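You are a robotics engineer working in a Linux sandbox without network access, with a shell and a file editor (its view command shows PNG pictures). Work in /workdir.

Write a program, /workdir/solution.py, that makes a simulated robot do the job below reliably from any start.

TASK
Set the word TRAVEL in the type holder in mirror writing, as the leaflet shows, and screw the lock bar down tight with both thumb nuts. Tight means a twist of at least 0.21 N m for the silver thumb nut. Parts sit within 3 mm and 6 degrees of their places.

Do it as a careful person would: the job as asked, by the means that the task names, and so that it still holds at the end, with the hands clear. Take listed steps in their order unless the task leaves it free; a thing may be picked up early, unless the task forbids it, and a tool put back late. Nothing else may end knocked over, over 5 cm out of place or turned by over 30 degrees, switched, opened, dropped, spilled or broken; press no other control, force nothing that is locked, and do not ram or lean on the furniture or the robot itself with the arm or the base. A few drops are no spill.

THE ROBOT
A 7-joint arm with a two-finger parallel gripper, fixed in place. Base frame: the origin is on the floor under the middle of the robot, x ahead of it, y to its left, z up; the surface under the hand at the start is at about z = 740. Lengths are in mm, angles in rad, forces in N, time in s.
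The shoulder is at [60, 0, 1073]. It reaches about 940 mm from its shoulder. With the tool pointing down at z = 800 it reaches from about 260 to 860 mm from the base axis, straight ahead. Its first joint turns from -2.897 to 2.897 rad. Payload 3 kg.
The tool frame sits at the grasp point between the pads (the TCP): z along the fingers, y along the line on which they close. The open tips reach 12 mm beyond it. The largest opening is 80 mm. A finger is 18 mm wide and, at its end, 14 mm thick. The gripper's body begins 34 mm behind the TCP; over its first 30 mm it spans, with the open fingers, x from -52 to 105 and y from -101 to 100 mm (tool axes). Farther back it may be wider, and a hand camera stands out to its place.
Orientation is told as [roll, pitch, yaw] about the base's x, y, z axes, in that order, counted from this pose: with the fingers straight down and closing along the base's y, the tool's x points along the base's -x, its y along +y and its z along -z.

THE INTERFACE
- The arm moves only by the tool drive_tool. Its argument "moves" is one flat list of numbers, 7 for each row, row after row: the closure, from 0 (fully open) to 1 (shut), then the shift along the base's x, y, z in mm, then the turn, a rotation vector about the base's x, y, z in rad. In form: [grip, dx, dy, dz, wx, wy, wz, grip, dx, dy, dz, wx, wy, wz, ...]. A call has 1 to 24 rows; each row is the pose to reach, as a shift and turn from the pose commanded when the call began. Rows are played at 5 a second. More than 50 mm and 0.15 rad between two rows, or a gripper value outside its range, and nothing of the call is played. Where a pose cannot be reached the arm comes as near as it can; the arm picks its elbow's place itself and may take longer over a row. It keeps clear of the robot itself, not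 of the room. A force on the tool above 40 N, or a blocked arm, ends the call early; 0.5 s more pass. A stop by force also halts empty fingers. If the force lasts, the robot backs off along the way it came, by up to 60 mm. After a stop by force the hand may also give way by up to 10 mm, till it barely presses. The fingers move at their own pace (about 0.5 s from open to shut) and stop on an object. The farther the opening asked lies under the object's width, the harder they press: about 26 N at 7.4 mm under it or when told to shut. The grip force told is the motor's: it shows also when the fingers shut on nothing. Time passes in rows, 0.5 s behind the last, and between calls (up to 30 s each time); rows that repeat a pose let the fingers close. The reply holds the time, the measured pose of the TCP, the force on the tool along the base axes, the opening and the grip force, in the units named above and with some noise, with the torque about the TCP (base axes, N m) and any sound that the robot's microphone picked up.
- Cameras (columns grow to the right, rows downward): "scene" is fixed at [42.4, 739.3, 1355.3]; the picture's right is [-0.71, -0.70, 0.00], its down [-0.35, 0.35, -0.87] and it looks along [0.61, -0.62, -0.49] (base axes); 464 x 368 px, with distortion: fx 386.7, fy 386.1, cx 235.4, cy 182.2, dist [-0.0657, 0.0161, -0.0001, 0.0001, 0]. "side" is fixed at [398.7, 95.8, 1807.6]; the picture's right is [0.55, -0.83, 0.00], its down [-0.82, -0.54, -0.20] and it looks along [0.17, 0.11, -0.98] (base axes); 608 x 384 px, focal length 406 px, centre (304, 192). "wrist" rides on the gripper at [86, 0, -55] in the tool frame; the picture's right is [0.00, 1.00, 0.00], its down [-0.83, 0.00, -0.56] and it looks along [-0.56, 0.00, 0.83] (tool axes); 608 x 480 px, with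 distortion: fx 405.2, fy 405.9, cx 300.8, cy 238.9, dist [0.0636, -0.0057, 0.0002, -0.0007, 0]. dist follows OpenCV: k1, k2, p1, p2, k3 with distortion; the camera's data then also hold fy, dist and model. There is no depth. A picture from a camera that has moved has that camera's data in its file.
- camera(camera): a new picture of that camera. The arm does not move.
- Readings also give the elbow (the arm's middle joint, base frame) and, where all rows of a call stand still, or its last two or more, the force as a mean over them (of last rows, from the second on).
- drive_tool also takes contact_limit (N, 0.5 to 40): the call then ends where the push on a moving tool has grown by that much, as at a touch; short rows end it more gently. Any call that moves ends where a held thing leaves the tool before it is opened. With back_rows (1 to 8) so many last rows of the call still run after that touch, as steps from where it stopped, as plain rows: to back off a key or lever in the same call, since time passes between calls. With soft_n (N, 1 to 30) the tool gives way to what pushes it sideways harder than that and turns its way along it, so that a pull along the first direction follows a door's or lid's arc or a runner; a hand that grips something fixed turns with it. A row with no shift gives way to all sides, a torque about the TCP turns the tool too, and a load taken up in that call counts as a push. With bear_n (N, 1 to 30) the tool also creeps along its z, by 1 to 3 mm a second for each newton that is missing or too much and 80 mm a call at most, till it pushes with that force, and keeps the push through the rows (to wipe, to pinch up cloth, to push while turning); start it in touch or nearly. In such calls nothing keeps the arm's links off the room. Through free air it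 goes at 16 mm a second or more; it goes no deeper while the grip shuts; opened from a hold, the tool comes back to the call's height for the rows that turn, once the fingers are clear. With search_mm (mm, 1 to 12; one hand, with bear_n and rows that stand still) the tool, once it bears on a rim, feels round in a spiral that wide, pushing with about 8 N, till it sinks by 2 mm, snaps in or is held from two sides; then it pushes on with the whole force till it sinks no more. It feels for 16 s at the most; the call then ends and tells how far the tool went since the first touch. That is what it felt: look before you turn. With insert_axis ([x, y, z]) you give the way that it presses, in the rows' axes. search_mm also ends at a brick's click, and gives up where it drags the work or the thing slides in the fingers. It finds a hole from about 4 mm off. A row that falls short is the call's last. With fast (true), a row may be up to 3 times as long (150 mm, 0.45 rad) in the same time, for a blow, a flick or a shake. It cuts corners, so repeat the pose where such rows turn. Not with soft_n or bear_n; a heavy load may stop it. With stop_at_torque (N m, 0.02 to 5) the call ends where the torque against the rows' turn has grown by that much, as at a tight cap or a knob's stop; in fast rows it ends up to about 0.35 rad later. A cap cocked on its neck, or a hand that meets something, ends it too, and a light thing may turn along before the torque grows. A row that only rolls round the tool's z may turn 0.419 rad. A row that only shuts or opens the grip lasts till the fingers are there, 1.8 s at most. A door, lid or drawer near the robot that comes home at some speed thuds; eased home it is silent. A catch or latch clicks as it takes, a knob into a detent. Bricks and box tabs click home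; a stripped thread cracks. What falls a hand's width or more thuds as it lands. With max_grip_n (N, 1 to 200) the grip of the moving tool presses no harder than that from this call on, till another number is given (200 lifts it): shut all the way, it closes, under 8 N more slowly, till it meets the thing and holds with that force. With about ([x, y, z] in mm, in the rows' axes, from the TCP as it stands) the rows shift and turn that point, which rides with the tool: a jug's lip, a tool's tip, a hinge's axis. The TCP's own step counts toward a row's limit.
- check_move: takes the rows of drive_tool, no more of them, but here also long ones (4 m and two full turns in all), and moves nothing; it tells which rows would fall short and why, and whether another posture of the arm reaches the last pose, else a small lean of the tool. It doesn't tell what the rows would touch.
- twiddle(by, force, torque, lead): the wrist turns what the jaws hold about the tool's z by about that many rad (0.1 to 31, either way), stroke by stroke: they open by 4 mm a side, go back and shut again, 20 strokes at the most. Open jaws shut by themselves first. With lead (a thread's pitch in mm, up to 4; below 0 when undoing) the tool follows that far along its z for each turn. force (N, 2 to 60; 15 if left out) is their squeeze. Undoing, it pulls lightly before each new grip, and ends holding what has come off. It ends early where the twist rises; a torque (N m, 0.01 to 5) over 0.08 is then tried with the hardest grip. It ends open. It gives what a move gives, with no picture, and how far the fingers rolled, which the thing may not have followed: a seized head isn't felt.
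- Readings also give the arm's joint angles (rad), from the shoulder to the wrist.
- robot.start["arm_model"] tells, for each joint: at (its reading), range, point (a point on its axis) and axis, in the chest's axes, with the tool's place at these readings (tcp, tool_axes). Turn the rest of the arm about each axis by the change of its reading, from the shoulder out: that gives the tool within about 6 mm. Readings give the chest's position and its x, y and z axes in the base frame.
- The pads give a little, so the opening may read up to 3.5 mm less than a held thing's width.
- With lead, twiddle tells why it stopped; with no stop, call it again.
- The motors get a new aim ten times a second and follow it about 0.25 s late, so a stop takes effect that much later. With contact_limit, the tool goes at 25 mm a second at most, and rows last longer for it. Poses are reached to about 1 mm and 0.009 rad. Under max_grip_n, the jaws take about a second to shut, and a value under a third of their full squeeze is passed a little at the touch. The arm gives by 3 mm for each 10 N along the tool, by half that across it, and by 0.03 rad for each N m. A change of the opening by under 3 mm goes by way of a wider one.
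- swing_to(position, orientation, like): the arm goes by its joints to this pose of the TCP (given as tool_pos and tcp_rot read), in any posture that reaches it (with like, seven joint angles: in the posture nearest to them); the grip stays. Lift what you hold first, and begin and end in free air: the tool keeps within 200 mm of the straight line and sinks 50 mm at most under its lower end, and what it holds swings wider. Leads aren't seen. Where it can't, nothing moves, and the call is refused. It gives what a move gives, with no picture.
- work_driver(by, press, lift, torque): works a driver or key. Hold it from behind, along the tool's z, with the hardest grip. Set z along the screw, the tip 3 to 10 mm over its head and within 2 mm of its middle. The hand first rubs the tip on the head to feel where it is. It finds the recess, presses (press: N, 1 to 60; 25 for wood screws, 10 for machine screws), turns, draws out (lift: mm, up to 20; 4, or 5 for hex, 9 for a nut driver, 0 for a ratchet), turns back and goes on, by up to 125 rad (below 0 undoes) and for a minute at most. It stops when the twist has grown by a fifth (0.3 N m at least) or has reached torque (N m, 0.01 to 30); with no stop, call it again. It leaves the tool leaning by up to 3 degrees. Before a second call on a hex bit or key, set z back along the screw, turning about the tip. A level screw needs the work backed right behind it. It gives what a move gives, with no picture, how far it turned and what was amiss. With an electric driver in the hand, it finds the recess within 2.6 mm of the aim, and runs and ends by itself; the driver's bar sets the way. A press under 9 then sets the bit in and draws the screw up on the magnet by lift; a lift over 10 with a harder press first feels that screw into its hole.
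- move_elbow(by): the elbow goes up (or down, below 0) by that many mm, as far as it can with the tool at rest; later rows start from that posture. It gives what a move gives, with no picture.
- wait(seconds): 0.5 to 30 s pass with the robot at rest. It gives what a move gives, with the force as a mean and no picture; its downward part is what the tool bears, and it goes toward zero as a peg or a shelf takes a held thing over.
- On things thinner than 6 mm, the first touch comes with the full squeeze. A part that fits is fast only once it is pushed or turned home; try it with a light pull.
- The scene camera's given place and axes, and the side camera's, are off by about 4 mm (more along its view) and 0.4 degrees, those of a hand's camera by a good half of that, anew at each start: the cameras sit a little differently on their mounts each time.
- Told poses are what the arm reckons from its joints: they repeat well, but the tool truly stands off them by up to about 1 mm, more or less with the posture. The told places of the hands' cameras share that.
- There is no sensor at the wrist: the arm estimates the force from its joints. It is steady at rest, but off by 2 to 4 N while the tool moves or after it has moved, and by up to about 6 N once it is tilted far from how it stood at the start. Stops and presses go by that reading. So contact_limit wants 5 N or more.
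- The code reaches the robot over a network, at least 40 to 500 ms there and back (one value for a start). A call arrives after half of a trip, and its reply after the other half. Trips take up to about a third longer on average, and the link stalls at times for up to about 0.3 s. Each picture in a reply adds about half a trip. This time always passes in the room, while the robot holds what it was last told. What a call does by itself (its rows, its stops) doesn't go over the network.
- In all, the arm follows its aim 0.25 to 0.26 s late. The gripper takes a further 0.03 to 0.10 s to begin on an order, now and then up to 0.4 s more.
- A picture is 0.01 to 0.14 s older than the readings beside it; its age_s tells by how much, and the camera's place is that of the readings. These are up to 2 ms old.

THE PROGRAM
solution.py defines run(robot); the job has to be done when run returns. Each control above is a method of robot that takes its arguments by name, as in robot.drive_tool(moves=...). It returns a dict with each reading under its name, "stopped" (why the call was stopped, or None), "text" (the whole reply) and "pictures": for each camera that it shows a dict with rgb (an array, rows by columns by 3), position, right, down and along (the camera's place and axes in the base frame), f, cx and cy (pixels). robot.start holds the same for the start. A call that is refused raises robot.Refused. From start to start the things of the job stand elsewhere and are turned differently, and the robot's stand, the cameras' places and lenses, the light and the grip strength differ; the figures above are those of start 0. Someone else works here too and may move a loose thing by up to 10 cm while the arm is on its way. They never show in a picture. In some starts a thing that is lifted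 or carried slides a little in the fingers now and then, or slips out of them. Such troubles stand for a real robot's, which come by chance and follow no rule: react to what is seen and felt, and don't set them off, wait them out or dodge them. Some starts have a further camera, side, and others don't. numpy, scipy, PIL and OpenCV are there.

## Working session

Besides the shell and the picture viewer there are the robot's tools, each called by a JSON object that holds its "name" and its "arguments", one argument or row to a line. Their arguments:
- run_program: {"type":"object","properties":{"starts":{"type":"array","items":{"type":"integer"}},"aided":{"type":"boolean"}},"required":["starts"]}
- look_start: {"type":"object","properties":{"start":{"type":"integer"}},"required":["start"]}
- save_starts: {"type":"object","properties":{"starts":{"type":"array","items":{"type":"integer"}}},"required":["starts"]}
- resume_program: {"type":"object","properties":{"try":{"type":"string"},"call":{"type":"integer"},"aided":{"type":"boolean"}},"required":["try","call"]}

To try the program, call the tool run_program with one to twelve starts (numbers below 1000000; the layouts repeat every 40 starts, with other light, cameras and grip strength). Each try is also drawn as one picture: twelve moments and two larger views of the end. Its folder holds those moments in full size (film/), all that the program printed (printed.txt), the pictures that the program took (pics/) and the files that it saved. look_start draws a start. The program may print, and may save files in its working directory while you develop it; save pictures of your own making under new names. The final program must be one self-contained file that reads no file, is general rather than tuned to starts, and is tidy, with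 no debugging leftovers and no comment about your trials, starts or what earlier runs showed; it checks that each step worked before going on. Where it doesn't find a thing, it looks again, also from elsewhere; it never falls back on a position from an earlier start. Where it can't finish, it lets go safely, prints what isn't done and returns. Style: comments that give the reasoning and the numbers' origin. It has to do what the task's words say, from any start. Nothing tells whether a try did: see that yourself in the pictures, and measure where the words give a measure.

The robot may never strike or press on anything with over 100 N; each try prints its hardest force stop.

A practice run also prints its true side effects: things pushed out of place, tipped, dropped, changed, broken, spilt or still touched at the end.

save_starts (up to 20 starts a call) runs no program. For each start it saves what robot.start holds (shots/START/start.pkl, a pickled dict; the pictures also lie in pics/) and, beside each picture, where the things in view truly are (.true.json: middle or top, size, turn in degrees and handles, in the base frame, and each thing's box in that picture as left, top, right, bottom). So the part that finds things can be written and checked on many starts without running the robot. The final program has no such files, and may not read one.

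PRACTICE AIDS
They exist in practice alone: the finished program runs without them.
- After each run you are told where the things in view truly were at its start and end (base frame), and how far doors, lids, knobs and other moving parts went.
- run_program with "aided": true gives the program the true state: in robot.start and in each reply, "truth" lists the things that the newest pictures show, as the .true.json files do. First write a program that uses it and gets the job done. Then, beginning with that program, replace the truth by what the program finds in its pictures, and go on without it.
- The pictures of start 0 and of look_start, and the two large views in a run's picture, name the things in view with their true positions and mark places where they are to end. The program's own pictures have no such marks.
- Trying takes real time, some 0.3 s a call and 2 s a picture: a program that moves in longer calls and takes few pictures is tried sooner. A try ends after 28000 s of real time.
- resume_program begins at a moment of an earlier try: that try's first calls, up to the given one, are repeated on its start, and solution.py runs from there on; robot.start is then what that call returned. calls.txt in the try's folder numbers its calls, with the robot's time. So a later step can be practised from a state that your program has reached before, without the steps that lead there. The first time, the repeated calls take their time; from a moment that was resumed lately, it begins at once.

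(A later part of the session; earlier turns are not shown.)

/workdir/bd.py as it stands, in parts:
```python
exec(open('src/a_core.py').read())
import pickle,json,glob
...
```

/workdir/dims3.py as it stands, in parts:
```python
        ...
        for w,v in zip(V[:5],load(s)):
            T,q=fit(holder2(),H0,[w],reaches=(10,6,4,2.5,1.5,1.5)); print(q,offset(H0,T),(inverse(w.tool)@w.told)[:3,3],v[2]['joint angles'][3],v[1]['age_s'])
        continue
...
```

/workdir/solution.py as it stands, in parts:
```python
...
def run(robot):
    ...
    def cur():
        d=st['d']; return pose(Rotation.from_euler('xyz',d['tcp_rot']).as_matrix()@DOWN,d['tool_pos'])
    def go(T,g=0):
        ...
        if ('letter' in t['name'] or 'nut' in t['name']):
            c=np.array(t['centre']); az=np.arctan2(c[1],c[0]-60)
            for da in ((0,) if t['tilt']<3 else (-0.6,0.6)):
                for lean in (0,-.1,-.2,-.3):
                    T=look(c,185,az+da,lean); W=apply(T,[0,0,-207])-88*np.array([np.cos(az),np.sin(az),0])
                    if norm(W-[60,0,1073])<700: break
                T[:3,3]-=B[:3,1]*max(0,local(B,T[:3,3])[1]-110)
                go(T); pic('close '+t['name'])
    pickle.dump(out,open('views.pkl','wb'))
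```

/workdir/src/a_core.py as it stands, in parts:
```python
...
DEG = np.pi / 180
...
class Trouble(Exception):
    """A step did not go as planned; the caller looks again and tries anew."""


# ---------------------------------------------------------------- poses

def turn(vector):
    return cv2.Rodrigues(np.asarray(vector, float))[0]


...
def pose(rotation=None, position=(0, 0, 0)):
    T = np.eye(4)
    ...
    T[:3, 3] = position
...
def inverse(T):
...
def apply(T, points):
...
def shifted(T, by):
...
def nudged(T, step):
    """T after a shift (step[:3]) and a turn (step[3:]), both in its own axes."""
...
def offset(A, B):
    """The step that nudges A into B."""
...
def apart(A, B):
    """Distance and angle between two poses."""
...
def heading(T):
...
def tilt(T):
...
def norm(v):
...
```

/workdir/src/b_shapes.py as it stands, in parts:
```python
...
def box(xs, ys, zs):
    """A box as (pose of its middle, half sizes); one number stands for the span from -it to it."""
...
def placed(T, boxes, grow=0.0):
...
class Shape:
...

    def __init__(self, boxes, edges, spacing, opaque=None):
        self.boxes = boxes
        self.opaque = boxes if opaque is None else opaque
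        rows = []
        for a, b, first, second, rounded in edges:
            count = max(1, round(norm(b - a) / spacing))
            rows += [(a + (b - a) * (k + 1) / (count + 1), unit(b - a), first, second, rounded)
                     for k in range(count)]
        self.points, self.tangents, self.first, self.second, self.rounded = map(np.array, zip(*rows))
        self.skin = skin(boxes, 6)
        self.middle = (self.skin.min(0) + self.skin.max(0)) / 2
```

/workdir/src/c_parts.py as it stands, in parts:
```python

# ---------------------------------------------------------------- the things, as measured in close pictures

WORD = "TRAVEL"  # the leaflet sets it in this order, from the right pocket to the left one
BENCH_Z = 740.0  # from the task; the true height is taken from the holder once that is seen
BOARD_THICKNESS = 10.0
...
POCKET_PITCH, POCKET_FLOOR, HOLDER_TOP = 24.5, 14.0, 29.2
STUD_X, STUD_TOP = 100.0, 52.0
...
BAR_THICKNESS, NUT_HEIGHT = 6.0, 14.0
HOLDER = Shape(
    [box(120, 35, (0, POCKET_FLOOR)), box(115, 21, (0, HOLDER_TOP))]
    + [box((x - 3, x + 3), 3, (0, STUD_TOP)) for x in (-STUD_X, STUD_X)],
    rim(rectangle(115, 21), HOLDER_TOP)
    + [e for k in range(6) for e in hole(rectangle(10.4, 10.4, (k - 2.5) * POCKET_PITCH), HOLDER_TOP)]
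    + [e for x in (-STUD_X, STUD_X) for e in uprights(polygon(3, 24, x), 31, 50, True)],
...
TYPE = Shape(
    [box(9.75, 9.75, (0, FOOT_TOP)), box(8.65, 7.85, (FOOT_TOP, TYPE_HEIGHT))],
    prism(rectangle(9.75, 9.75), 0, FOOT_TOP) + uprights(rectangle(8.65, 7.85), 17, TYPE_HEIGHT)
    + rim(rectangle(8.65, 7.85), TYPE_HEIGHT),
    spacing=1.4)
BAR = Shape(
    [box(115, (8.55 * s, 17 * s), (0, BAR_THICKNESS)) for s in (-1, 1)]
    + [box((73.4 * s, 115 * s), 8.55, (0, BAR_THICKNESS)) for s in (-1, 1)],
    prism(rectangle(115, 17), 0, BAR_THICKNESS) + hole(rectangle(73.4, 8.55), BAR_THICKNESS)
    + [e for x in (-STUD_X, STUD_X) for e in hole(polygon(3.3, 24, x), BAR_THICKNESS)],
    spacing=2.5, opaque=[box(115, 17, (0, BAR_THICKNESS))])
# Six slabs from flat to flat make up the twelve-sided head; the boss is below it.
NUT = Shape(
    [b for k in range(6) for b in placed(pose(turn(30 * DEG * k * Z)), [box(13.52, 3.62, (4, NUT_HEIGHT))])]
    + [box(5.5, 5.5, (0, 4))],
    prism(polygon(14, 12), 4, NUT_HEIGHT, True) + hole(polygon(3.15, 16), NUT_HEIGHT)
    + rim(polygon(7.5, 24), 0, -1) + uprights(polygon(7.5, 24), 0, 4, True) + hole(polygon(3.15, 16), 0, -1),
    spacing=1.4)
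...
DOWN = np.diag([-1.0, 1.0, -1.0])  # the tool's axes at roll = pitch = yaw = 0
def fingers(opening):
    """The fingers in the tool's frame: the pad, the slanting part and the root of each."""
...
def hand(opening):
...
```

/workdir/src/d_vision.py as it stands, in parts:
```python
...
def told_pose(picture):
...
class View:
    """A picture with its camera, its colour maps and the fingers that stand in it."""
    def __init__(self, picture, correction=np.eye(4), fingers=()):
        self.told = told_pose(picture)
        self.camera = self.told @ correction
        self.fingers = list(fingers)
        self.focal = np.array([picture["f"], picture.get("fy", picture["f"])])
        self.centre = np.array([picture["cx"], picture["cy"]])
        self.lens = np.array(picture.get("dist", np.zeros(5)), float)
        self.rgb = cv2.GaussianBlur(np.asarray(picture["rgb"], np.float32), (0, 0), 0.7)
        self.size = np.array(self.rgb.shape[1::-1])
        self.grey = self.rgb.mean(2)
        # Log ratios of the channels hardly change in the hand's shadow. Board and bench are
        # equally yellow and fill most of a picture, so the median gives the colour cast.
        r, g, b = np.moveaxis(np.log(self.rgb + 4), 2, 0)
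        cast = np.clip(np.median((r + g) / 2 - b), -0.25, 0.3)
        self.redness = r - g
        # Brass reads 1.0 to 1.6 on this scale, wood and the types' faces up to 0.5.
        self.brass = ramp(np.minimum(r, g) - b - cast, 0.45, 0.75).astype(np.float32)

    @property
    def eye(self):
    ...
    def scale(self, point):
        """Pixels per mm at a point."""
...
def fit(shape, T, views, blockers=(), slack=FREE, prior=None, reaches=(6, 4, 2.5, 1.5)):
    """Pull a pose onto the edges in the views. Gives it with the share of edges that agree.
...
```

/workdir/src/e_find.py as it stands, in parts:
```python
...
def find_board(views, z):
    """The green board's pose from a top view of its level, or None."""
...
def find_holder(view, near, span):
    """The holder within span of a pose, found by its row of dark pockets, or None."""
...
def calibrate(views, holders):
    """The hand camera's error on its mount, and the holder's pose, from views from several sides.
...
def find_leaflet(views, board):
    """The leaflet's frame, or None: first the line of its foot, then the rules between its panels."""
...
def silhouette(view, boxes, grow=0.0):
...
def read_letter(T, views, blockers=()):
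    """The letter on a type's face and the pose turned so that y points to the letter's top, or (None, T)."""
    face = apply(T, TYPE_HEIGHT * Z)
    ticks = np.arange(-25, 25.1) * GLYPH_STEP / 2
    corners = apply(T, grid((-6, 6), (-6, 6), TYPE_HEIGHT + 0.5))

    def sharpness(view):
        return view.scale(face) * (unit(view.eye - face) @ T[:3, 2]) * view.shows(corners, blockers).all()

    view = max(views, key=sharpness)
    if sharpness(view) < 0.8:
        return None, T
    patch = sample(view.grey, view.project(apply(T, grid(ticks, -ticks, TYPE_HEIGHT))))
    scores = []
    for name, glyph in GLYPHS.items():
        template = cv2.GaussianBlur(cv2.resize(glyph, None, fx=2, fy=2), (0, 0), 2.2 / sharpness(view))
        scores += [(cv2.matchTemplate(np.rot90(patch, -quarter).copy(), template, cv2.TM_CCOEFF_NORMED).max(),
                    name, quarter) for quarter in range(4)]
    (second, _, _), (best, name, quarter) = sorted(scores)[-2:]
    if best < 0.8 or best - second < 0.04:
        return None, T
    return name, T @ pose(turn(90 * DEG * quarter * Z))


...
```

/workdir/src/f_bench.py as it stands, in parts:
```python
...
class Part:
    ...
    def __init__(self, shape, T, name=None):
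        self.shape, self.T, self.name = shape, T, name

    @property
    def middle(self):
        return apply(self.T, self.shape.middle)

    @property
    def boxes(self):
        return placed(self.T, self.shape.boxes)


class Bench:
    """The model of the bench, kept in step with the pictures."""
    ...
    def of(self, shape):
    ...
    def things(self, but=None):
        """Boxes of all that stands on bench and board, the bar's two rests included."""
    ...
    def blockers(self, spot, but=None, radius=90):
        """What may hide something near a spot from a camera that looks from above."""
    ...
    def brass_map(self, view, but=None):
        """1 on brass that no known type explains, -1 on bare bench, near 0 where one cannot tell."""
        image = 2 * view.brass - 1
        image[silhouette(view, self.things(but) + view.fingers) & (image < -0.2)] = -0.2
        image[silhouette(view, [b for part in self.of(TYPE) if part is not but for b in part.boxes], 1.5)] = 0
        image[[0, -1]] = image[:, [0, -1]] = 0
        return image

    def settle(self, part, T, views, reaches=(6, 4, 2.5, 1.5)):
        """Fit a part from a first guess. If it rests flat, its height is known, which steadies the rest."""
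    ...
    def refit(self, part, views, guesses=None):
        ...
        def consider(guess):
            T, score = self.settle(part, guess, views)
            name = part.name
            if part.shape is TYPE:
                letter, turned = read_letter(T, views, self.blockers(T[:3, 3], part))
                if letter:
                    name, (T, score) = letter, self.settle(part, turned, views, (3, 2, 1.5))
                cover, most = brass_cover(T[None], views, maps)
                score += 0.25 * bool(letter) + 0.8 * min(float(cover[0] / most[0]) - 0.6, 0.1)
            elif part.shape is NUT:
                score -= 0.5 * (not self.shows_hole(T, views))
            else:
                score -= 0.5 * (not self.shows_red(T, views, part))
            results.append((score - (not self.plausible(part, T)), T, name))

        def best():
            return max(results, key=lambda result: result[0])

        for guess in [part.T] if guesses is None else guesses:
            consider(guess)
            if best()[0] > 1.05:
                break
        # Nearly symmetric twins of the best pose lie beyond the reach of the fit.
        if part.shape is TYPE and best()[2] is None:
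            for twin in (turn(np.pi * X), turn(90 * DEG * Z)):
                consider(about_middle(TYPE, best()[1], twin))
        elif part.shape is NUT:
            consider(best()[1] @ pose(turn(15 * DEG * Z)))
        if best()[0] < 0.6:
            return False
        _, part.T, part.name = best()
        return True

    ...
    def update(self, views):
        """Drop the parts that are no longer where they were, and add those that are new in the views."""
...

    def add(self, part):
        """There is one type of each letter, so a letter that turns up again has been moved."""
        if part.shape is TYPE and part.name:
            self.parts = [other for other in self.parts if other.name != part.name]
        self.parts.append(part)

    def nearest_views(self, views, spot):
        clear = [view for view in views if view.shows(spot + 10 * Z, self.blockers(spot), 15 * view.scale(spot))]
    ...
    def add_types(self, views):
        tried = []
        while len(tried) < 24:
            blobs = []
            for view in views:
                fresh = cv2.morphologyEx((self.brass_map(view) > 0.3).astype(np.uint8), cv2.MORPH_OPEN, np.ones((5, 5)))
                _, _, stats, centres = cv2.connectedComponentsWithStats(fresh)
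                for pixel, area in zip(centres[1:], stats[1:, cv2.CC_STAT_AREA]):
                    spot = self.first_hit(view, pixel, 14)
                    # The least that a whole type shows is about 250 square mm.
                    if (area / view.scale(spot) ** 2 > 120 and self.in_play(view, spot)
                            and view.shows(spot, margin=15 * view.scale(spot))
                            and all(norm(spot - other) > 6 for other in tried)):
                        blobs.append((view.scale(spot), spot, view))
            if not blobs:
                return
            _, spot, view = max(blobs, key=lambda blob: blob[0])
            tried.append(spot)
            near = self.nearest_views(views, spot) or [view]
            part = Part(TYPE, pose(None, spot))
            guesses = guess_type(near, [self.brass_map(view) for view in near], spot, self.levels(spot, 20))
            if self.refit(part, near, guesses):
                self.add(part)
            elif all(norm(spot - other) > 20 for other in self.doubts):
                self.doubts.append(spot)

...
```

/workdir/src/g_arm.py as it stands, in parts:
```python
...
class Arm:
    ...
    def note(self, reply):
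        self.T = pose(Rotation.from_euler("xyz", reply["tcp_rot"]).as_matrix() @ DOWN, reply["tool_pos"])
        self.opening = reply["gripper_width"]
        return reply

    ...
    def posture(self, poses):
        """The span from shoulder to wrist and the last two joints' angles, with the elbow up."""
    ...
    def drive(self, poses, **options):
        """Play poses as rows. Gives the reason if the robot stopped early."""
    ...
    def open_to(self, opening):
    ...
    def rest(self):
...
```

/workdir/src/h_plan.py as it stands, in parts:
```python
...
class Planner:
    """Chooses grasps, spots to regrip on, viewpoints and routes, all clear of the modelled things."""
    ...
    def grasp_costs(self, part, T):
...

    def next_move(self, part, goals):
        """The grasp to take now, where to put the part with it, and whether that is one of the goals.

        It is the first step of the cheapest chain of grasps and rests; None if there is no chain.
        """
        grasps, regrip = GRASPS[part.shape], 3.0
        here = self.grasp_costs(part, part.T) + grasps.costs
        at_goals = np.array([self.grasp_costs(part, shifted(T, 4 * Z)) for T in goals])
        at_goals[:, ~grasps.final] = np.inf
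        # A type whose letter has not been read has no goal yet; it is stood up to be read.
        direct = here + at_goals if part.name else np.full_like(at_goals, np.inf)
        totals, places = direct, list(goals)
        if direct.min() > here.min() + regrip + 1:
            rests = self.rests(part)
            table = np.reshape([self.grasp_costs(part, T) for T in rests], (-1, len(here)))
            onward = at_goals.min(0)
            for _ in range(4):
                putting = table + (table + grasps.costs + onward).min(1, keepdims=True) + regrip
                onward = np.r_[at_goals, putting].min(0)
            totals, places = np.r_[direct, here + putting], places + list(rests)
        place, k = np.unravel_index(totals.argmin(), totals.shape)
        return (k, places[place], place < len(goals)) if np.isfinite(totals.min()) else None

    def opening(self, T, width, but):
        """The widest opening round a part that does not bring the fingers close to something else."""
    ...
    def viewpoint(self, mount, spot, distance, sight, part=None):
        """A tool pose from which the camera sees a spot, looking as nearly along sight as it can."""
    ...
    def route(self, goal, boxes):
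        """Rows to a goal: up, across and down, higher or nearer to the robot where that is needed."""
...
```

```bash
cd /workdir && cat > src/i_scout.py <<'E'


# ---------------------------------------------------------------- looking round

def sight(bearing, slant=34 * DEG):
    """A line of sight by its compass bearing and its slant from the vertical."""
    return turn(bearing * Z) @ (np.sin(slant), 0, -np.cos(slant))


class Scout:
    """Takes the hand camera about and keeps the model of the bench up to date."""

    def __init__(self, robot):
        self.robot, self.arm = robot, Arm(robot)
        self.mount = inverse(self.arm.T) @ told_pose(robot.start["pictures"]["wrist"])
        self.correction = np.eye(4)
        self.bench = self.planner = None
        self.held = self.hold = None  # the part in the fingers, and its pose in the tool's frame

    def picture(self):
        self.arm.rest()  # the arm creeps on a little after a move
        picture = self.robot.camera(camera="wrist")["pictures"]["wrist"]
        return View(picture, self.correction, placed(self.arm.T, fingers(self.arm.opening), 0.7))

    def travel(self, T):
        load = placed(self.hold, self.held.shape.boxes) if self.held else []
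        stopped = self.arm.drive(self.planner.route(T, hand(self.arm.opening) + load))
        distance, angle = apart(self.arm.T, T)
        if stopped or distance > 5 or angle > 3 * DEG:
            raise Trouble(f"the hand did not get there ({stopped or 'out of reach'})")

    def bearing(self, spot):
        return np.arctan2(*(spot - self.arm.shoulder)[1::-1])

    def look(self, spot, distance, direction=None, part=None):
        direction = sight(self.bearing(spot)) if direction is None else direction
        self.travel(self.planner.viewpoint(self.mount, spot, distance, direction, part))
        if self.arm.closure > 0:
            self.arm.open_to(WIDE_OPEN)
        return self.picture()

    def find_bench(self):
        """Find the board from afar, then the holder, and calibrate the hand camera on the holder."""
        level = BENCH_Z + BOARD_THICKNESS
        views = [View(picture) for picture in self.robot.start["pictures"].values()]
        board, start = find_board(views, level), self.arm.T
        for bearing in (0, -35, 35, 70, -70):
            if board is None:
                # The hand stays at its starting height, well above anything on the bench.
                axes = turn(bearing * DEG * Z)
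                self.arm.move(pose(axes @ DOWN, np.r_[(self.arm.shoulder + 400 * axes[:, 0])[:2], start[2, 3]]))
                views += [self.picture(), View(self.robot.camera(camera="scene")["pictures"]["scene"])]
                board = find_board(views, level)
        if board is None:
            raise Trouble("the green board was not found")
        self.bench = Bench(board)
        self.planner = Planner(self.arm, self.bench)

        for x in (0, -120, 120, -220, 220):
            near = board @ pose(None, (x, -30, 0))
            overview = self.look(apply(near, HOLDER_TOP * Z), 290)
            holder = find_holder(overview, near, 110)
            if holder is not None:
                break
        else:
            raise Trouble("the type holder was not found")
        self.bench.holder = holder
        views, holders = [overview], [holder]
        for bearing, slant in ((-80, 34), (0, 8), (0, 40), (90, 34), (45, 20), (-45, 20), (130, 34)):
            if len(views) < 5:
                direction = sight(heading(holder) + (90 + bearing) * DEG, slant * DEG)
                view = self.look(apply(holder, HOLDER_TOP * Z), 185, direction)
                seen = find_holder(view, holder, 20)
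                if seen is not None:
                    views, holders = views + [view], holders + [seen]
        self.correction, self.bench.holder = calibrate(views, holders)
        board[2, 3] = self.bench.holder[2, 3]

    def survey(self, rows=(-135, 60), columns=(-285, -95, 95, 285), askew=0.0):
        """Go over the board and the bench round it; each picture covers about 350 by 280 mm."""
        bench = self.bench
        spots = [apply(bench.board, (x, y, 10)) for k, y in enumerate(rows) for x in columns[::(-1) ** k]]
        views = [self.look(spot, 265, sight(self.bearing(spot) + askew)) for spot in spots]
        if bench.leaflet is None:
            board = find_board(views, bench.board[2, 3])
            bench.board = bench.board if board is None else board
            bench.leaflet = find_leaflet(views, bench.board)
        bench.update(views)

    def inspect(self, spot, part=None, askew=0.0):
        """Two close looks from different sides, which also give the pose of a part that is not level."""
        bearing, slant = self.bearing(spot) + askew, 34 * DEG
        if part is not None and part.shape is TYPE and 65 * DEG < tilt(part.T) < 135 * DEG:
            bearing, slant = np.arctan2(part.T[1, 2], part.T[0, 2]), 55 * DEG
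        self.bench.update([self.look(spot, 165, sight(bearing + side * DEG, lean), part)
                           for side, lean in ((-50, 34 * DEG), (20, slant))])

    def locate(self, name, taken=()):
        """The part of that name. Unread types and odd spots are looked at first, then the whole bench again."""
        bench = self.bench
        sweeps = [{}, dict(rows=(-260, -90, 80), columns=(-420, -210, 0, 210, 420), askew=0.6), dict(askew=-0.9), None]
        for askew, sweep in zip((0, 0.7, -0.7, 1.5), sweeps):
            visited = []
            while True:
                named = [part for part in bench.parts if part.name == name and part not in taken]
                if named:
                    return max(named, key=lambda part: part.sharpness)
                unsure = sorted([part for part in bench.of(TYPE) if not part.read and name in WORD],
                                key=lambda part: part.sharpness)
                leads = [(part.middle, part) for part in unsure if not part.name]
                leads += [(spot, None) for spot in bench.doubts] + [(part.middle, part) for part in unsure]
                leads = [lead for lead in leads if all(norm(lead[0] - spot) > 15 for spot in visited)]
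                if not leads or len(visited) > 15:
                    break
                visited.append(leads[0][0])
                self.inspect(*leads[0], askew)
            if sweep is not None:
                self.survey(**sweep)
        raise Missing(f"{name} was not found")
E
cat > src/j_job.py <<'E'


# ---------------------------------------------------------------- the job

class Job(Scout):
    def __init__(self, robot):
        super().__init__(robot)
        self.placed = []

    # ------------------------------------------------------------ gripping and carrying

    def pick(self, part, k):
        """Grip a part and lift it. Gives False if a last look shows that the plan no longer fits."""
        arm, bench, grasps = self.arm, self.bench, GRASPS[part.shape]
        planned, name, width = part.T, part.name, grasps.widths[k]
        self.travel(shifted(planned @ grasps.poses[k], 50 * Z))
        bench.update([self.picture()])
        if part not in bench.parts or part.name != name:
            return False
        part.T = part.twin_nearest(planned)
        distance, angle = apart(planned, part.T)
        if distance > 5 or angle > 8 * DEG or not np.isfinite(self.planner.grasp_costs(part, part.T)[k]):
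            return False

        target = part.T @ grasps.poses[k]
        arm.open_to(self.planner.opening(target, width, part))
        arm.move(shifted(target, 30 * Z), 10)
        stopped = arm.move(shifted(target, 4 * Z), 10, contact_limit=7) or arm.move(target, 4, contact_limit=7)
        if not stopped:
            arm.open_to(0)
        if stopped or not width - 6 < arm.opening < width + 3:
            self.planner.failures.append(target)
            raise Trouble(f"the grip on {name} failed")
        bench.parts.remove(part)
        self.held, self.hold = part, inverse(arm.T) @ part.T
        if arm.move(shifted(arm.T, 25 * Z), 8):
            raise Trouble(f"{name} does not come free")
        return True

    def check_hold(self):
        """Measure how the part sits in the fingers; it may have slid or dropped out."""
        arm, part = self.arm, self.held
        view = self.picture()
        if arm.opening < 3:
            raise Trouble(f"{part.name} slipped out of the fingers")
        expected = arm.T @ self.hold
        T, agreement = fit(part.shape, expected, [view], slack=np.array([2, 2, 0.1, 0.05, 0.1, 0.05]), reaches=(8, 6, 4, 2.5, 1.5))
        F, free = fit(part.shape, expected, [view], reaches=(8, 6, 4, 2.5, 1.5))
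        log("hold", offset(expected, T), agreement, "free", offset(expected, F), free, "opening", arm.opening)
        self.hold = inverse(arm.T) @ T
        view.fingers += placed(T, part.shape.opaque, 0.7)
        return view

    def release(self, gap=4.0):
        arm, part = self.arm, self.held
        part.T = arm.T @ self.hold
        arm.open_to(arm.opening + 2 * gap)
        self.bench.parts.append(part)
        self.held = None
        arm.move(shifted(arm.T, 50 * Z), 10)

    def set_down(self, rest):
        arm = self.arm
        self.travel(shifted(rest @ inverse(self.hold), 30 * Z))
        self.bench.update([self.check_hold()])
        target = rest @ inverse(self.hold)
        arm.move(shifted(target, 5 * Z), 10)
        arm.move(shifted(target, -0.5 * Z), 1, contact_limit=5)
        self.release()

    def seat(self, place, entry):
        """Lower the held part to a place in the holder's frame; it meets its guides at the height entry."""
        arm, bench, part = self.arm, self.bench, self.held
        self.travel(bench.holder @ shifted(place, (entry + 6) * Z) @ inverse(self.hold))
        view = self.check_hold()
        others = [b for other in bench.parts for b in placed(other.T, other.shape.opaque, 0.7)]
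        holder, agreement = fit(HOLDER, bench.holder, [view], others, np.array([2, 2, 0.05, 0.0005, 0.0005, 0.02]))
        log("holder", offset(bench.holder, holder), agreement)

        def at(height):
            return holder @ shifted(place, height * Z) @ inverse(self.hold)

        for height in (4.5, 3, 1.5):
            step = offset(arm.T, at(entry + height))
            arm.move(nudged(arm.T, step * (1 if height > 4 else np.array([.6, .6, 1, .6, .6, .6]))))
            log(" off", offset(at(entry + height), arm.T))
        if part.shape is NUT:
            stopped = arm.move(at(entry - 6), 0.5, contact_limit=5)
            log(" down", stopped, offset(at(entry), arm.T))
            self.picture()
            for _ in range(10):
                reply = arm.note(self.robot.twiddle(by=31, torque=0.3, lead=1.0))
                log(" tw", offset(at(0), arm.T))
                self.picture()
                if offset(at(0), arm.T)[2] > -1:
                    break
            arm.closure = 1 - arm.opening / 80
            self.release(1)
        else:
            end = 2.0 if part.shape is BAR else 0
            stopped = arm.move(at(end), 1, contact_limit=5)
            log(" down", stopped, offset(at(0), arm.T))
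            if offset(at(end), arm.T)[2] < -3:
                self.picture()
                arm.drive([arm.T] * 5, bear_n=8, search_mm=3)
                log(" search", offset(at(0), arm.T))
            self.release()
        bench.update([self.picture()])
        log("placed", offset(holder @ place, part.T), part in bench.parts)

    def bring(self, name, place, entry):
        bench = self.bench
        for _ in range(5):
            part = self.locate(name, self.placed)
            if part.shape is not BAR and (tilt(part.T) > 3 * DEG and part.closeness < 2 or not part.read):
                self.inspect(part.middle, part)
                if part not in bench.parts or part.name != name:
                    continue
            places = [place @ twin for twin in part.shape.twins]
            goals = [bench.holder @ T for T in places]
            move = self.planner.next_move(part, goals)
            if move is None:
                raise Trouble("no grasp")
            k, goal, final = move
            if not self.pick(part, k):
                continue
            if final:
                self.seat(inverse(bench.holder) @ goal, entry)
                self.placed.append(part)
                return
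            self.set_down(goal)

    def work(self):
        self.find_bench()
        self.survey()
        for k, letter in enumerate(WORD):
            self.bring(letter, pose(None, ((2.5 - k) * POCKET_PITCH, 0, POCKET_FLOOR)), HOLDER_TOP - POCKET_FLOOR)
        self.bring("bar", pose(None, HOLDER_TOP * Z), STUD_TOP - HOLDER_TOP)
        for x in (STUD_X, -STUD_X):
            self.bring("nut", pose(None, (x, 0, HOLDER_TOP + BAR_THICKNESS)), STUD_TOP - HOLDER_TOP - BAR_THICKNESS)


def run(robot):
    Job(robot).work()
E
python3 - <<'E'
import re
def sub(f,a,b):
    s=open(f).read(); assert s.count(a)==1,(f,a,s.count(a)); open(f,'w').write(s.replace(a,b))
sub('src/a_core.py','''tries anew."""
''','''tries anew."""


class Missing(Trouble):
    """A thing was not found, even after looking everywhere."""
''')
sub('src/b_shapes.py','''    def __init__(self, boxes, edges, spacing, opaque=None):
        self.boxes = boxes
''','''    def __init__(self, boxes, edges, spacing, opaque=None, symmetry=1):
        self.boxes = boxes
        self.twins = [pose(turn(2 * np.pi * k / symmetry * Z)) for k in range(symmetry)]
''')
sub('src/c_parts.py','opaque=[box(115, 17, (0, BAR_THICKNESS))])','opaque=[box(115, 17, (0, BAR_THICKNESS))], symmetry=2)')
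sub('src/c_parts.py','''0, -1),
    spacing=1.4)''','''0, -1),
    spacing=1.4, symmetry=12)''')
sub('src/f_bench.py','''        self.shape, self.T, self.name = shape, T, name
''','''        self.shape, self.T, self.name = shape, T, name
        self.closeness = 0.0  # pixels per mm in the views that gave the pose
        self.sharpness = 0.0  # the same on the face when the letter was read

    @property
    def read(self):
        return self.shape is not TYPE or self.sharpness > 1.4

    def twin_nearest(self, T):
        """Of the poses that a symmetric part may equally be said to have, the one nearest to T."""
        return min((self.T @ twin for twin in self.shape.twins), key=lambda twin: apart(T, twin)[1])
''')
sub('src/f_bench.py','''        image[silhouette(view, self.things(but) + view.fingers) & (image < -0.2)] = -0.2
        image[silhouette(view, [b for part in self.of(TYPE) if part is not but for b in part.boxes], 1.5)] = 0
''','''        image[(silhouette(view, self.things(but)) | view.glare) & (image < -0.2)] = -0.2
        known = [b for part in self.of(TYPE) if part is not but for b in part.boxes]
        image[silhouette(view, known + view.fingers, 1.5)] = 0
''')
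sub('src/d_vision.py','''0.45, 0.75).astype(np.float32)
''','''0.45, 0.75).astype(np.float32)
        self.glare = self.rgb[..., :2].min(2) > 240
''')
sub('src/f_bench.py','''            name = part.name
            if part.shape is TYPE:
                letter, turned = read_letter(T, views, self.blockers(T[:3, 3], part))
                if letter:
                    name, (T, score) = letter, self.settle(part, turned, views, (3, 2, 1.5))
''','''            letter, sharpness = None, 0.0
            if part.shape is TYPE:
                letter, turned, sharpness = read_letter(T, views, self.blockers(T[:3, 3], part))
                if letter:
                    T, score = self.settle(part, turned, views, (3, 2, 1.5))
''')
sub('src/f_bench.py',"T, name))\n\n        def best","T, letter, sharpness))\n\n        def best")
sub('src/f_bench.py',"if part.shape is TYPE and best()[2] is None:","if part.shape is TYPE and not (best()[2] or part.name):")
sub('src/f_bench.py','''        _, part.T, part.name = best()
''','''        _, part.T, letter, sharpness = best()
        part.closeness = max(view.scale(part.middle) for view in views)
        if letter and (sharpness > part.sharpness or letter != part.name and sharpness > 1.4):
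            part.name, part.sharpness = letter, sharpness
''')
sub('src/f_bench.py','''    def add(self, part):
        """There is one type of each letter, so a letter that turns up again has been moved."""
        if part.shape is TYPE and part.name:
            self.parts = [other for other in self.parts if other.name != part.name]
        self.parts.append(part)

''','')
s=open('src/f_bench.py').read().replace('self.add(part)','self.parts.append(part)'); open('src/f_bench.py','w').write(s)
s=open('src/e_find.py').read().replace('return None, T\n','return None, T, 0.0\n').replace('return name, T @ pose(turn(90 * DEG * quarter * Z))','return name, T @ pose(turn(90 * DEG * quarter * Z)), sharpness(view)').replace('''"""The letter on a type's face and the pose turned so that y points to the letter's top, or (None, T)."""''','''"""A type's letter or None, its pose with y toward the letter's top, and the pixels per mm on its face."""'''); open('src/e_find.py','w').write(s)
E
cat > ed.py <<'E'
def sub(f,a,b):
    f='/workdir/src/'+[x for x in __import__('os').listdir('/workdir/src') if x.startswith(f)][0]
    s=open(f).read(); assert s.count(a)==1,(f,a,s.count(a)); open(f,'w').write(s.replace(a,b))
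E
cat > src/t_dev.py <<'E'


import pickle, time, traceback, zlib
np.set_printoptions(precision=3, suppress=True, linewidth=200)
_L = {}
def log(*a):
    print(*a, file=_L['f'], flush=True)
def _desc(p): return f"{p.name}@{p.middle.round(1)} t{tilt(p.T)/DEG:.0f} y{heading(p.T)/DEG:.0f} s{p.sharpness:.1f}"
class _Robot:
    def __init__(s, r): s._r = r; s.start = r.start; s.Refused = r.Refused; s.n = 0
    def __getattr__(s, name):
        def call(**kw):
            s.n += 1
            d = getattr(s._r, name)(**kw)
            k = {a: b for a, b in kw.items() if a != 'moves'}
            if name == 'twiddle' or 'bear_n' in kw or d['stopped']:
                log(f'  #{s.n}', name, k, '|', d['stopped'], '|', ' ; '.join(l for l in d['text'].split('\n') if not l.startswith(('chest', 'elbow', 'joint', 'tcp_rot', 'stopped'))))
            if 'joint angles' in d: print(s.n, name, k, d['time'], d['tool_pos'], d['tcp_rot'], d['ft_force'], d['torque'], d['gripper_width'], d['grasp_force'], d['joint angles'], d['elbow'], file=_L['c'], flush=True)
            if name == 'camera': _L['pic'] = d
            return d
        return call
def _wrap(cls, name, after=None, before=None):
    f = getattr(cls, name)
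    def g(self, *a, **k):
        if before: before(self, *a, **k)
        t = time.process_time()
        try: r = f(self, *a, **k)
        except Trouble as e:
            if not getattr(e, 'logged', 0): log('TROUBLE in', name, e); e.logged = 1
            raise
        if after: after(self, r, time.process_time() - t, *a, **k)
        return r
    setattr(cls, name, g)
def _pic(self, v, t):
    v.n = _L['n']; _L['n'] += 1
    p = dict(_L['pic']['pictures']['wrist']); p['rgb'] = cv2.imencode('.png', np.asarray(p['rgb']))[1]
    b = self.bench
    st = b and dict(board=b.board, holder=b.holder, leaflet=b.leaflet, doubts=b.doubts, parts=[([TYPE, NUT, BAR].index(q.shape), {k: x for k, x in vars(q).items() if k not in ('shape', 'views')}) for q in b.parts])
    pickle.dump(dict(pic=p, T=self.arm.T, opening=self.arm.opening, corr=self.correction, truth=_L['pic'].get('truth'), bench=st, held=self.held and ([TYPE, NUT, BAR].index(self.held.shape), self.held.name, self.hold)), _L['v']); _L['v'].flush()
    log(f' pic {v.n} #{self.robot.n}')
_wrap(Scout, 'picture', _pic)
def _upd0(self, *a, **k): _L['was'] = {id(p): (p, _desc(p)) for p in self.parts}
def _upd(self, r, t, views, *a, **k):
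    was = _L['was']
    log(f' update {[v.n for v in views]} {t:.1f}s', [('' if id(p) in was else '+') + _desc(p) for p in self.parts if was.get(id(p), (0, 0))[1] != _desc(p)], ['-' + d for p, d in was.values() if p not in self.parts], 'doubts', [d.round() for d in self.doubts])
_wrap(Bench, 'update', _upd, _upd0)
def _nm(self, r, t, part, *a):
    if r is None: log('plan NONE', _desc(part)); return
    G = GRASPS[part.shape].poses[r[0]]; T = part.T @ G
    log(f'plan {t:.1f}s', _desc(part), 'k', r[0], 'final' if r[2] else f'REST {r[1][:3, 3].round()} t{tilt(r[1])/DEG:.0f}', 'at', G[:3, 3], 'lean %.0f->%.0f' % (180 - tilt(T) / DEG, 180 - tilt(r[1] @ G) / DEG), 'cost %.1f' % self.grasp_costs(part, part.T)[r[0]], np.array(self.arm.posture(T)))
_wrap(Planner, 'next_move', _nm)
for _n in ('survey', 'inspect'): _wrap(Scout, _n, None, lambda self, *a, _n=_n, **k: log(_n))
for _n in ('travel', 'look', 'locate'): _wrap(Scout, _n)
_wrap(Scout, 'find_bench', lambda self, r, t: log('corr', offset(np.eye(4), self.correction), 'holder', self.bench.holder[:3, 3], heading(self.bench.holder) / DEG))
for _n, _f in list(vars(Job).items()):
    if callable(_f) and not _n.startswith('_') and not isinstance(_f, staticmethod): _wrap(Job, _n)
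_run = run
def run(robot):
    _L.update(f=open('log.txt', 'w'), c=open('moves.txt', 'w'), v=open('views.pkl', 'wb'), n=0)
    try: _run(_Robot(robot))
    except Exception:
        log(traceback.format_exc()); print(traceback.format_exc()[-400:])
    log('END cpu', time.process_time())
E
cat > build.sh <<'E'
#!/bin/bash
cd /workdir
cat src/[a-m]_*.py > solution.py
for x in "$@"; do cat src/t_$x.py >> solution.py; done
python3 -c "import solution" && wc -l solution.py
E
chmod +x build.sh; ./build.sh dev; df -h /workdir | tail -1
```

```text
1596 solution.py
/dev/vda        252G  1.9G   80G   3% /
```

{"name": "run_program", "arguments": {
  "starts": [1],
  "aided": true
}}

```text
start 1: the program ran to its end; ended at 426 s after 256 calls; force stops 0; side effects: none; picture: runs/007_start1/film.png
truly, at the start (base frame, mm): brass letter v type middle [585.0, 118.0, 769.0], turned 137.0 degrees; brass letter e type middle [741.0, 491.0, 769.0], turned -81.0 degrees; brass letter t type middle [724.0, 315.0, 769.0], turned 102.0 degrees; brass letter a type middle [566.0, 160.0, 769.0], turned -99.0 degrees; brass letter l type middle [616.0, -146.0, 769.0], turned 175.0 degrees; brass letter r type middle [838.0, 208.0, 769.0], turned -22.0 degrees; lock bar middle [775.0, 170.0, 765.0], turned -90.0 degrees; silver thumb nut middle [605.0, 376.0, 757.0], turned -158.0 degrees; silver thumb nut middle [796.0, -98.0, 757.0], turned 34.0 degrees; brass letter f type middle [705.0, -20.0, 769.0], turned -90.0 degrees
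truly, at the end (base frame, mm): brass letter v type middle [665.0, 183.0, 783.0], turned -90.0 degrees; brass letter e type middle [665.0, 207.0, 783.0], turned -89.0 degrees; brass letter t type middle [664.0, 109.0, 783.0], turned -90.0 degrees; brass letter a type middle [664.0, 158.0, 783.0], turned -90.0 degrees; brass letter l type middle [664.0, 231.0, 783.0], turned -91.0 degrees; brass letter r type middle [664.0, 133.0, 783.0], turned -90.0 degrees; lock bar middle [775.0, 170.0, 765.0], turned -90.0 degrees; silver thumb nut middle [605.0, 376.0, 757.0], turned -158.0 degrees; silver thumb nut middle [796.0, -98.0, 757.0], turned 34.0 degrees; brass letter k type middle [635.0, 420.0, 769.0], turned -90.0 degrees; type holder middle [664.0, 170.0, 776.0], turned -90.0 degrees; green project board middle [705.0, 170.0, 751.0], turned -90.0 degrees; journal title leaflet middle [970.0, 170.0, 873.0], turned -90.0 degrees
^^^^^^^^^^^^^
  File "solution.py", line 1527, in work
    self.bring("bar", pose(None, HOLDER_TOP * Z), STUD_TOP - HOLDER_TOP)
    ~~~~~~~~~~^^^^^^^^^^^^^^^^^^^^^^^^^^^^^^^^^^^^^^^^^^^^^^^^^^^^^^^^^^
  File "solution.py", line 1560, in g
    try: r = f(self, *a, **k)
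             ~^^^^^^^^^^^^^^^
  File "solution.py", line 1512, in bring
    raise Trouble("no grasp")
<run_path>.Trouble: no grasp
```

```bash
cd /workdir && cut -c1-420 runs/007_start1/log.txt
```

```text
 pic 0 #4
 pic 1 #8
 pic 2 #11
 pic 3 #14
 pic 4 #18
corr [ 1.737 -0.224  0.45   0.     0.001 -0.001] holder [665.473 169.787 750.085] -90.0191108062743
survey
 pic 5 #22
 pic 6 #25
 pic 7 #28
 pic 8 #31
 pic 9 #34
 pic 10 #37
 pic 11 #40
 pic 12 #43
 update [5, 6, 7, 8, 9, 10, 11, 12] 6.8s ['+bar@[782.4 170.1 754.7] t0 y90 s0.0', '+T@[724.5 314.6 768.5] t0 y103 s1.9', '+F@[705.9 -20.7 768. ] t2 y-90 s1.9', '+None@[585.1 117.7 768.9] t0 y136 s0.0', '+A@[566.5 159.7 768.7] t0 y-98 s1.6', '+E@[741.5 490.5 768.7] t0 y-81 s1.3', '+K@[635.3 419.5 768.5] t0 y-89 s1.1', '+L@[ 616.4 -146.4  769.1] t0 y173 s1.0', '+R@[838.2 207.6 768.7] t0 y-22 s1.0', '+nut@[605.2 375.5 7
plan 0.0s T@[724.5 314.6 768.5] t0 y103 s1.9 k 109 final at [ 0.   0.  31.5] lean 15->15 cost 0.2 [666.42    0.959  -1.261]
 pic 13 #47
 update [13] 0.1s ['T@[724.5 314.6 768.5] t0 y103 s2.6'] [] doubts []
 pic 14 #58
hold [ 2.267  1.211  0.007  0.001  0.002 -0.005] 0.9552931785583496 free [ 2.067  1.212  0.38  -0.001 -0.001 -0.004] 0.9606412053108215 opening 15.8
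holder [ 0.269  0.404  0.01  -0.    -0.    -0.001] 0.9695122241973877
 off [-0.955  0.558  0.174  0.001 -0.002 -0.   ]
 off [ 0.502 -0.34   0.144  0.001 -0.003 -0.002]
 off [ 1.164 -0.038 -0.404 -0.005  0.003  0.004]
  #62 drive_tool {'contact_limit': 5} | stopped in row 5: the force on the tool changed by as much as was asked; the commanded pose now lies on the row's line, as far along as the tool got | time: 105.1 ; tool_pos: [664.7, 110.5, 809.8] ; ft_force: [-0.8, -2.1, -2.0] ; torque: [0.19, -0.12, -0.08] ; gripper_width: 15.8 ; grasp_force: 21.1
 down stopped in row 5: the force on the tool changed by as much as was asked; the commanded pose now lies on the row's line, as far along as the tool got [  3.778   0.096 -13.781  -0.005   0.003   0.004]
 pic 15 #64
  #65 drive_tool {'bear_n': 8, 'search_mm': 3} | stopped in row 5: it sank and bears again, or is held from two sides; the commanded pose is now the measured one | time: 113.8 ; tool_pos: [663.7, 110.6, 794.9] ; ft_force: [-1.1, -2.6, -1.0] ; mean force: [-0.56, -5.71, 2.38] ; torque: [0.22, -0.12, -0.02] ; gripper_width: 15.8 ; grasp_force: 20.9 ; the tool went since the first touch: [-1.1, -0.1, -1.4]
 search [ 0.06  -0.941  0.646 -0.015  0.001  0.005]
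 pic 16 #69
 update [16] 0.2s ['bar@[777.5 172.7 761.9] t2 y91 s0.0', 'V@[585.6 117.5 768.9] t1 y136 s2.3'] [] doubts []
placed [-0.243 -0.552 -0.596  0.013  0.001 -0.008] True
inspect
 pic 17 #73
 pic 18 #77
 update [17, 18] 0.3s ['bar@[775.3 169.9 764.2] t0 y90 s0.0', 'R@[838.2 207.9 768.6] t0 y-22 s2.0'] [] doubts []
plan 0.0s R@[838.2 207.9 768.6] t0 y-22 s2.0 k 511 final at [ 0.   0.  31.5] lean 15->15 cost 0.3 [686.122   0.724  -2.41 ]
 pic 19 #81
 update [19] 0.2s ['R@[838.2 207.9 768.6] t0 y-22 s2.6'] [] doubts []
 pic 20 #91
hold [-0.745  0.159  0.004  0.01   0.02  -0.015] 0.7618270516395569 free [-0.659  0.171  0.213  0.01   0.023 -0.017] 0.7424242496490479 opening 15.8
holder [-0.15  -0.468  0.006  0.    -0.    -0.005] 0.8664079904556274
 off [ 0.439 -0.343  0.507  0.002  0.002  0.001]
 off [ 0.603 -0.235 -0.069  0.002  0.002  0.001]
 off [-0.371  0.552 -0.338  0.002  0.002  0.001]
 down None [ 0.19  -0.134 -0.811 -0.003 -0.004 -0.   ]
 pic 21 #100
 update [21] 0.3s ['bar@[777.4 169.7 762. ] t2 y89 s0.0', 'A@[566.5 159.7 768.7] t0 y-98 s1.8'] [] doubts []
placed [-0.173  0.033  0.83  -0.003  0.004 -0.001] True
plan 0.0s A@[566.5 159.7 768.7] t0 y-98 s1.8 k 501 final at [ 0.   0.  31.5] lean 0->0 cost 0.1 [451.125   0.388  -1.122]
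 pic 22 #103
 update [22] 0.3s ['V@[585.6 117.5 768.9] t1 y136 s3.3', 'A@[566.5 159.7 768.7] t0 y-98 s2.4'] [] doubts []
 pic 23 #112
hold [-1.143  0.915  0.014  0.013  0.035 -0.02 ] 0.7447012066841125 free [-1.091  1.107  0.057  0.021  0.035 -0.036] 0.7409791946411133 opening 15.8
holder [-0.002 -0.629  0.001  0.     0.    -0.004] 1.0
 off [ 0.354 -0.158 -0.429 -0.002 -0.002  0.002]
 off [ 0.036 -0.374  0.258 -0.001 -0.002  0.002]
 off [ 0.445 -0.363 -0.029  0.003  0.001  0.002]
 down None [-0.797 -0.259 -1.868 -0.003 -0.004 -0.003]
 pic 24 #121
 update [24] 0.4s ['bar@[777.9 167.9 761.4] t2 y90 s0.0'] [] doubts [array([755., 258., 764.])]
placed [-0.99   0.175  1.837 -0.003  0.004  0.003] True
plan 0.0s V@[585.6 117.5 768.9] t1 y136 s3.3 k 501 final at [ 0.   0.  31.5] lean 1->0 cost 0.1 [462.736   0.434   0.98 ]
 pic 25 #125
 update [25] 0.1s [] [] doubts [array([755., 258., 764.])]
 pic 26 #135
hold [ 2.253  0.556 -0.041 -0.007 -0.046 -0.001] 0.4669061601161957 free [ 1.945  0.609 -0.466 -0.005 -0.053  0.001] 0.5680252313613892 opening 15.8
holder [-0.002 -0.454  0.003  0.     0.    -0.005] 1.0
 off [-0.274 -0.094 -0.622  0.003  0.006  0.004]
 off [-0.127 -0.587  0.476 -0.004 -0.001 -0.003]
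 off [ 0.748 -0.096 -0.168 -0.004  0.001 -0.003]
 down None [ 0.11   0.302 -1.042  0.005  0.002 -0.   ]
 pic 27 #144
 update [27] 0.3s [] [] doubts [array([754., 259., 764.])]
placed [ 0.21  -0.156  1.041  0.005 -0.002 -0.   ] True
inspect
 pic 28 #149
 pic 29 #153
 update [28, 29] 0.2s ['E@[741.2 491.  768.8] t1 y-83 s2.1'] [] doubts [array([754., 259., 764.])]
plan 1.7s E@[741.2 491.  768.8] t1 y-83 s2.1 k 280 REST [506. 290. 740.] t0 at [ 0.   0.  31.5] lean 30->30 cost 0.6 [687.87    0.453   0.69 ]
 pic 30 #157
 update [30] 0.1s [] [] doubts [array([754., 259., 764.])]
 pic 31 #168
hold [ 0.58  -2.101  0.019 -0.028 -0.014  0.005] 0.6666666865348816 free [ 0.112 -2.638 -0.809 -0.117 -0.004  0.047] 0.7916666865348816 opening 15.8
 update [31] 0.0s [] [] doubts [array([754., 259., 764.])]
  #170 drive_tool {'contact_limit': 5} | stopped in row 6: the force on the tool changed by as much as was asked; the commanded pose now lies on the row's line, as far along as the tool got | time: 289.5 ; tool_pos: [505.4, 291.3, 772.6] ; ft_force: [0.5, -1.2, -0.8] ; torque: [0.08, 0.06, -0.06] ; gripper_width: 15.8 ; grasp_force: 20.5
plan 0.0s E@[505.9 289.9 759.6] t0 y30 s2.1 k 501 final at [ 0.   0.  31.5] lean 0->0 cost 0.1 [454.11    0.375  -3.085]
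 pic 32 #176
 update [32] 0.1s ['E@[505.9 289.9 759.6] t0 y30 s2.4'] [] doubts [array([754., 259., 764.])]
 pic 33 #186
hold [ 0.876  0.749 -0.004  0.013 -0.043 -0.011] 0.5539571642875671 free [ 0.097  0.865 -1.907  0.024 -0.092 -0.009] 0.6635640263557434 opening 15.8
holder [-0.001 -0.452  0.012  0.     0.    -0.004] 1.0
 off [-0.575  0.026 -0.256  0.002 -0.005  0.003]
 off [ 0.243  0.225  0.215 -0.003  0.002  0.003]
 off [ 0.235  0.327  0.016 -0.003  0.002  0.003]
 down None [ 0.047 -0.148 -2.284  0.002 -0.    -0.005]
 pic 34 #195
 update [34] 0.0s [] [] doubts []
placed [0.115 0.239 2.28  0.002 0.001 0.005] True
inspect
 pic 35 #200
 pic 36 #203
 update [35, 36] 0.2s ['L@[ 616.5 -146.3  768.8] t0 y175 s2.1', 'nut@[795.9 -98.6 757.2] t0 y163 s0.0'] [] doubts []
plan 0.0s L@[ 616.5 -146.3  768.8] t0 y175 s2.1 k 501 final at [ 0.   0.  31.5] lean 0->0 cost 0.1 [494.763   0.47   -0.178]
 pic 37 #206
 update [37] 0.1s ['L@[ 616.5 -146.3  768.8] t0 y175 s2.3'] [] doubts []
 pic 38 #216
hold [ 1.51   0.71   0.012 -0.001 -0.022 -0.009] 0.7638444304466248 free [ 1.225  1.066 -1.389  0.019 -0.064 -0.027] 0.7811298966407776 opening 15.8
holder [-0.001 -0.401  0.007  0.     0.    -0.004] 1.0
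 off [-0.266 -0.4    0.002 -0.001  0.005 -0.   ]
 off [-0.063  0.303  0.496 -0.001 -0.003 -0.001]
 off [-0.176 -0.801 -0.699 -0.001 -0.003 -0.001]
  #220 drive_tool {'contact_limit': 5} | stopped in row 7: the force on the tool changed by as much as was asked; the commanded pose now lies on the row's line, as far along as the tool got | time: 370.7 ; tool_pos: [664.7, 232.1, 809.9] ; ft_force: [-0.6, -1.4, -0.9] ; torque: [0.07, 0.04, -0.01] ; gripper_width: 15.8 ; grasp_force: 21.2
 down stopped in row 7: the force on the tool changed by as much as was asked; the commanded pose now lies on the row's line, as far along as the tool got [ -0.44   -0.338 -14.097  -0.001  -0.003  -0.001]
 pic 39 #222
  #223 drive_tool {'bear_n': 8, 'search_mm': 3} | stopped in row 5: it sank and bears again, or is held from two sides; the commanded pose is now the measured one | time: 379.9 ; tool_pos: [663.8, 232.1, 795.6] ; ft_force: [0.5, -0.7, -0.6] ; mean force: [-1.79, -1.6, 5.72] ; torque: [0.25, 0.01, 0.05] ; gripper_width: 15.8 ; grasp_force: 21.2 ; the tool went since the first touch: [-0.8, -0.2, 0.0]
 search [-0.17   0.601  0.198  0.014 -0.008  0.02 ]
 pic 40 #227
 update [40] 0.3s [] [] doubts [array([754., 241., 764.])]
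placed [-0.416 -0.2   -0.187  0.013  0.009 -0.02 ] True
plan 0.3s bar@[777.9 167.9 761.4] t2 y90 s0.0 k 26 final at [30.  0. 13.] lean 20->20 cost 4.9 [654.91    0.778  -1.462]
 pic 41 #230
 update [41] 0.1s [] ['-bar@[777.9 167.9 761.4] t2 y90 s0.0'] doubts []
survey
 pic 42 #235
 pic 43 #238
 pic 44 #241
 pic 45 #244
 pic 46 #247
 pic 47 #250
 pic 48 #253
 pic 49 #256
 update [42, 43, 44, 45, 46, 47, 48, 49] 1.0s ['F@[705.7 -20.7 768.5] t2 y-89 s1.9', 'K@[635.2 419.4 768.6] t0 y-90 s1.2', 'nut@[605.2 375.5 756.8] t0 y174 s0.0', 'nut@[796.5 -98.1 756.8] t0 y167 s0.0', '+bar@[782.4 170.4 754.9] t0 y-90 s0.0'] [] doubts []
plan NONE bar@[782.4 170.4 754.9] t0 y-90 s0.0
TROUBLE in bring no grasp
Traceback (most recent call last):
  File "solution.py", line 1593, in run
    try: _run(_Robot(robot))
         ~~~~^^^^^^^^^^^^^^^
  File "solution.py", line 1533, in run
    Job(robot).work()
    ~~~~~~~~~~~~~~~^^
  File "solution.py", line 1560, in g
    try: r = f(self, *a, **k)
             ~^^^^^^^^^^^^^^^
  File "solution.py", line 1527, in work
    self.bring("bar", pose(None, HOLDER_TOP * Z), STUD_TOP - HOLDER_TOP)
    ~~~~~~~~~~^^^^^^^^^^^^^^^^^^^^^^^^^^^^^^^^^^^^^^^^^^^^^^^^^^^^^^^^^^
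  File "solution.py", line 1560, in g
    try: r = f(self, *a, **k)
             ~^^^^^^^^^^^^^^^
  File "solution.py", line 1512, in bring
    raise Trouble("no grasp")
<run_path>.Trouble: no grasp

END cpu 23.269562978
```

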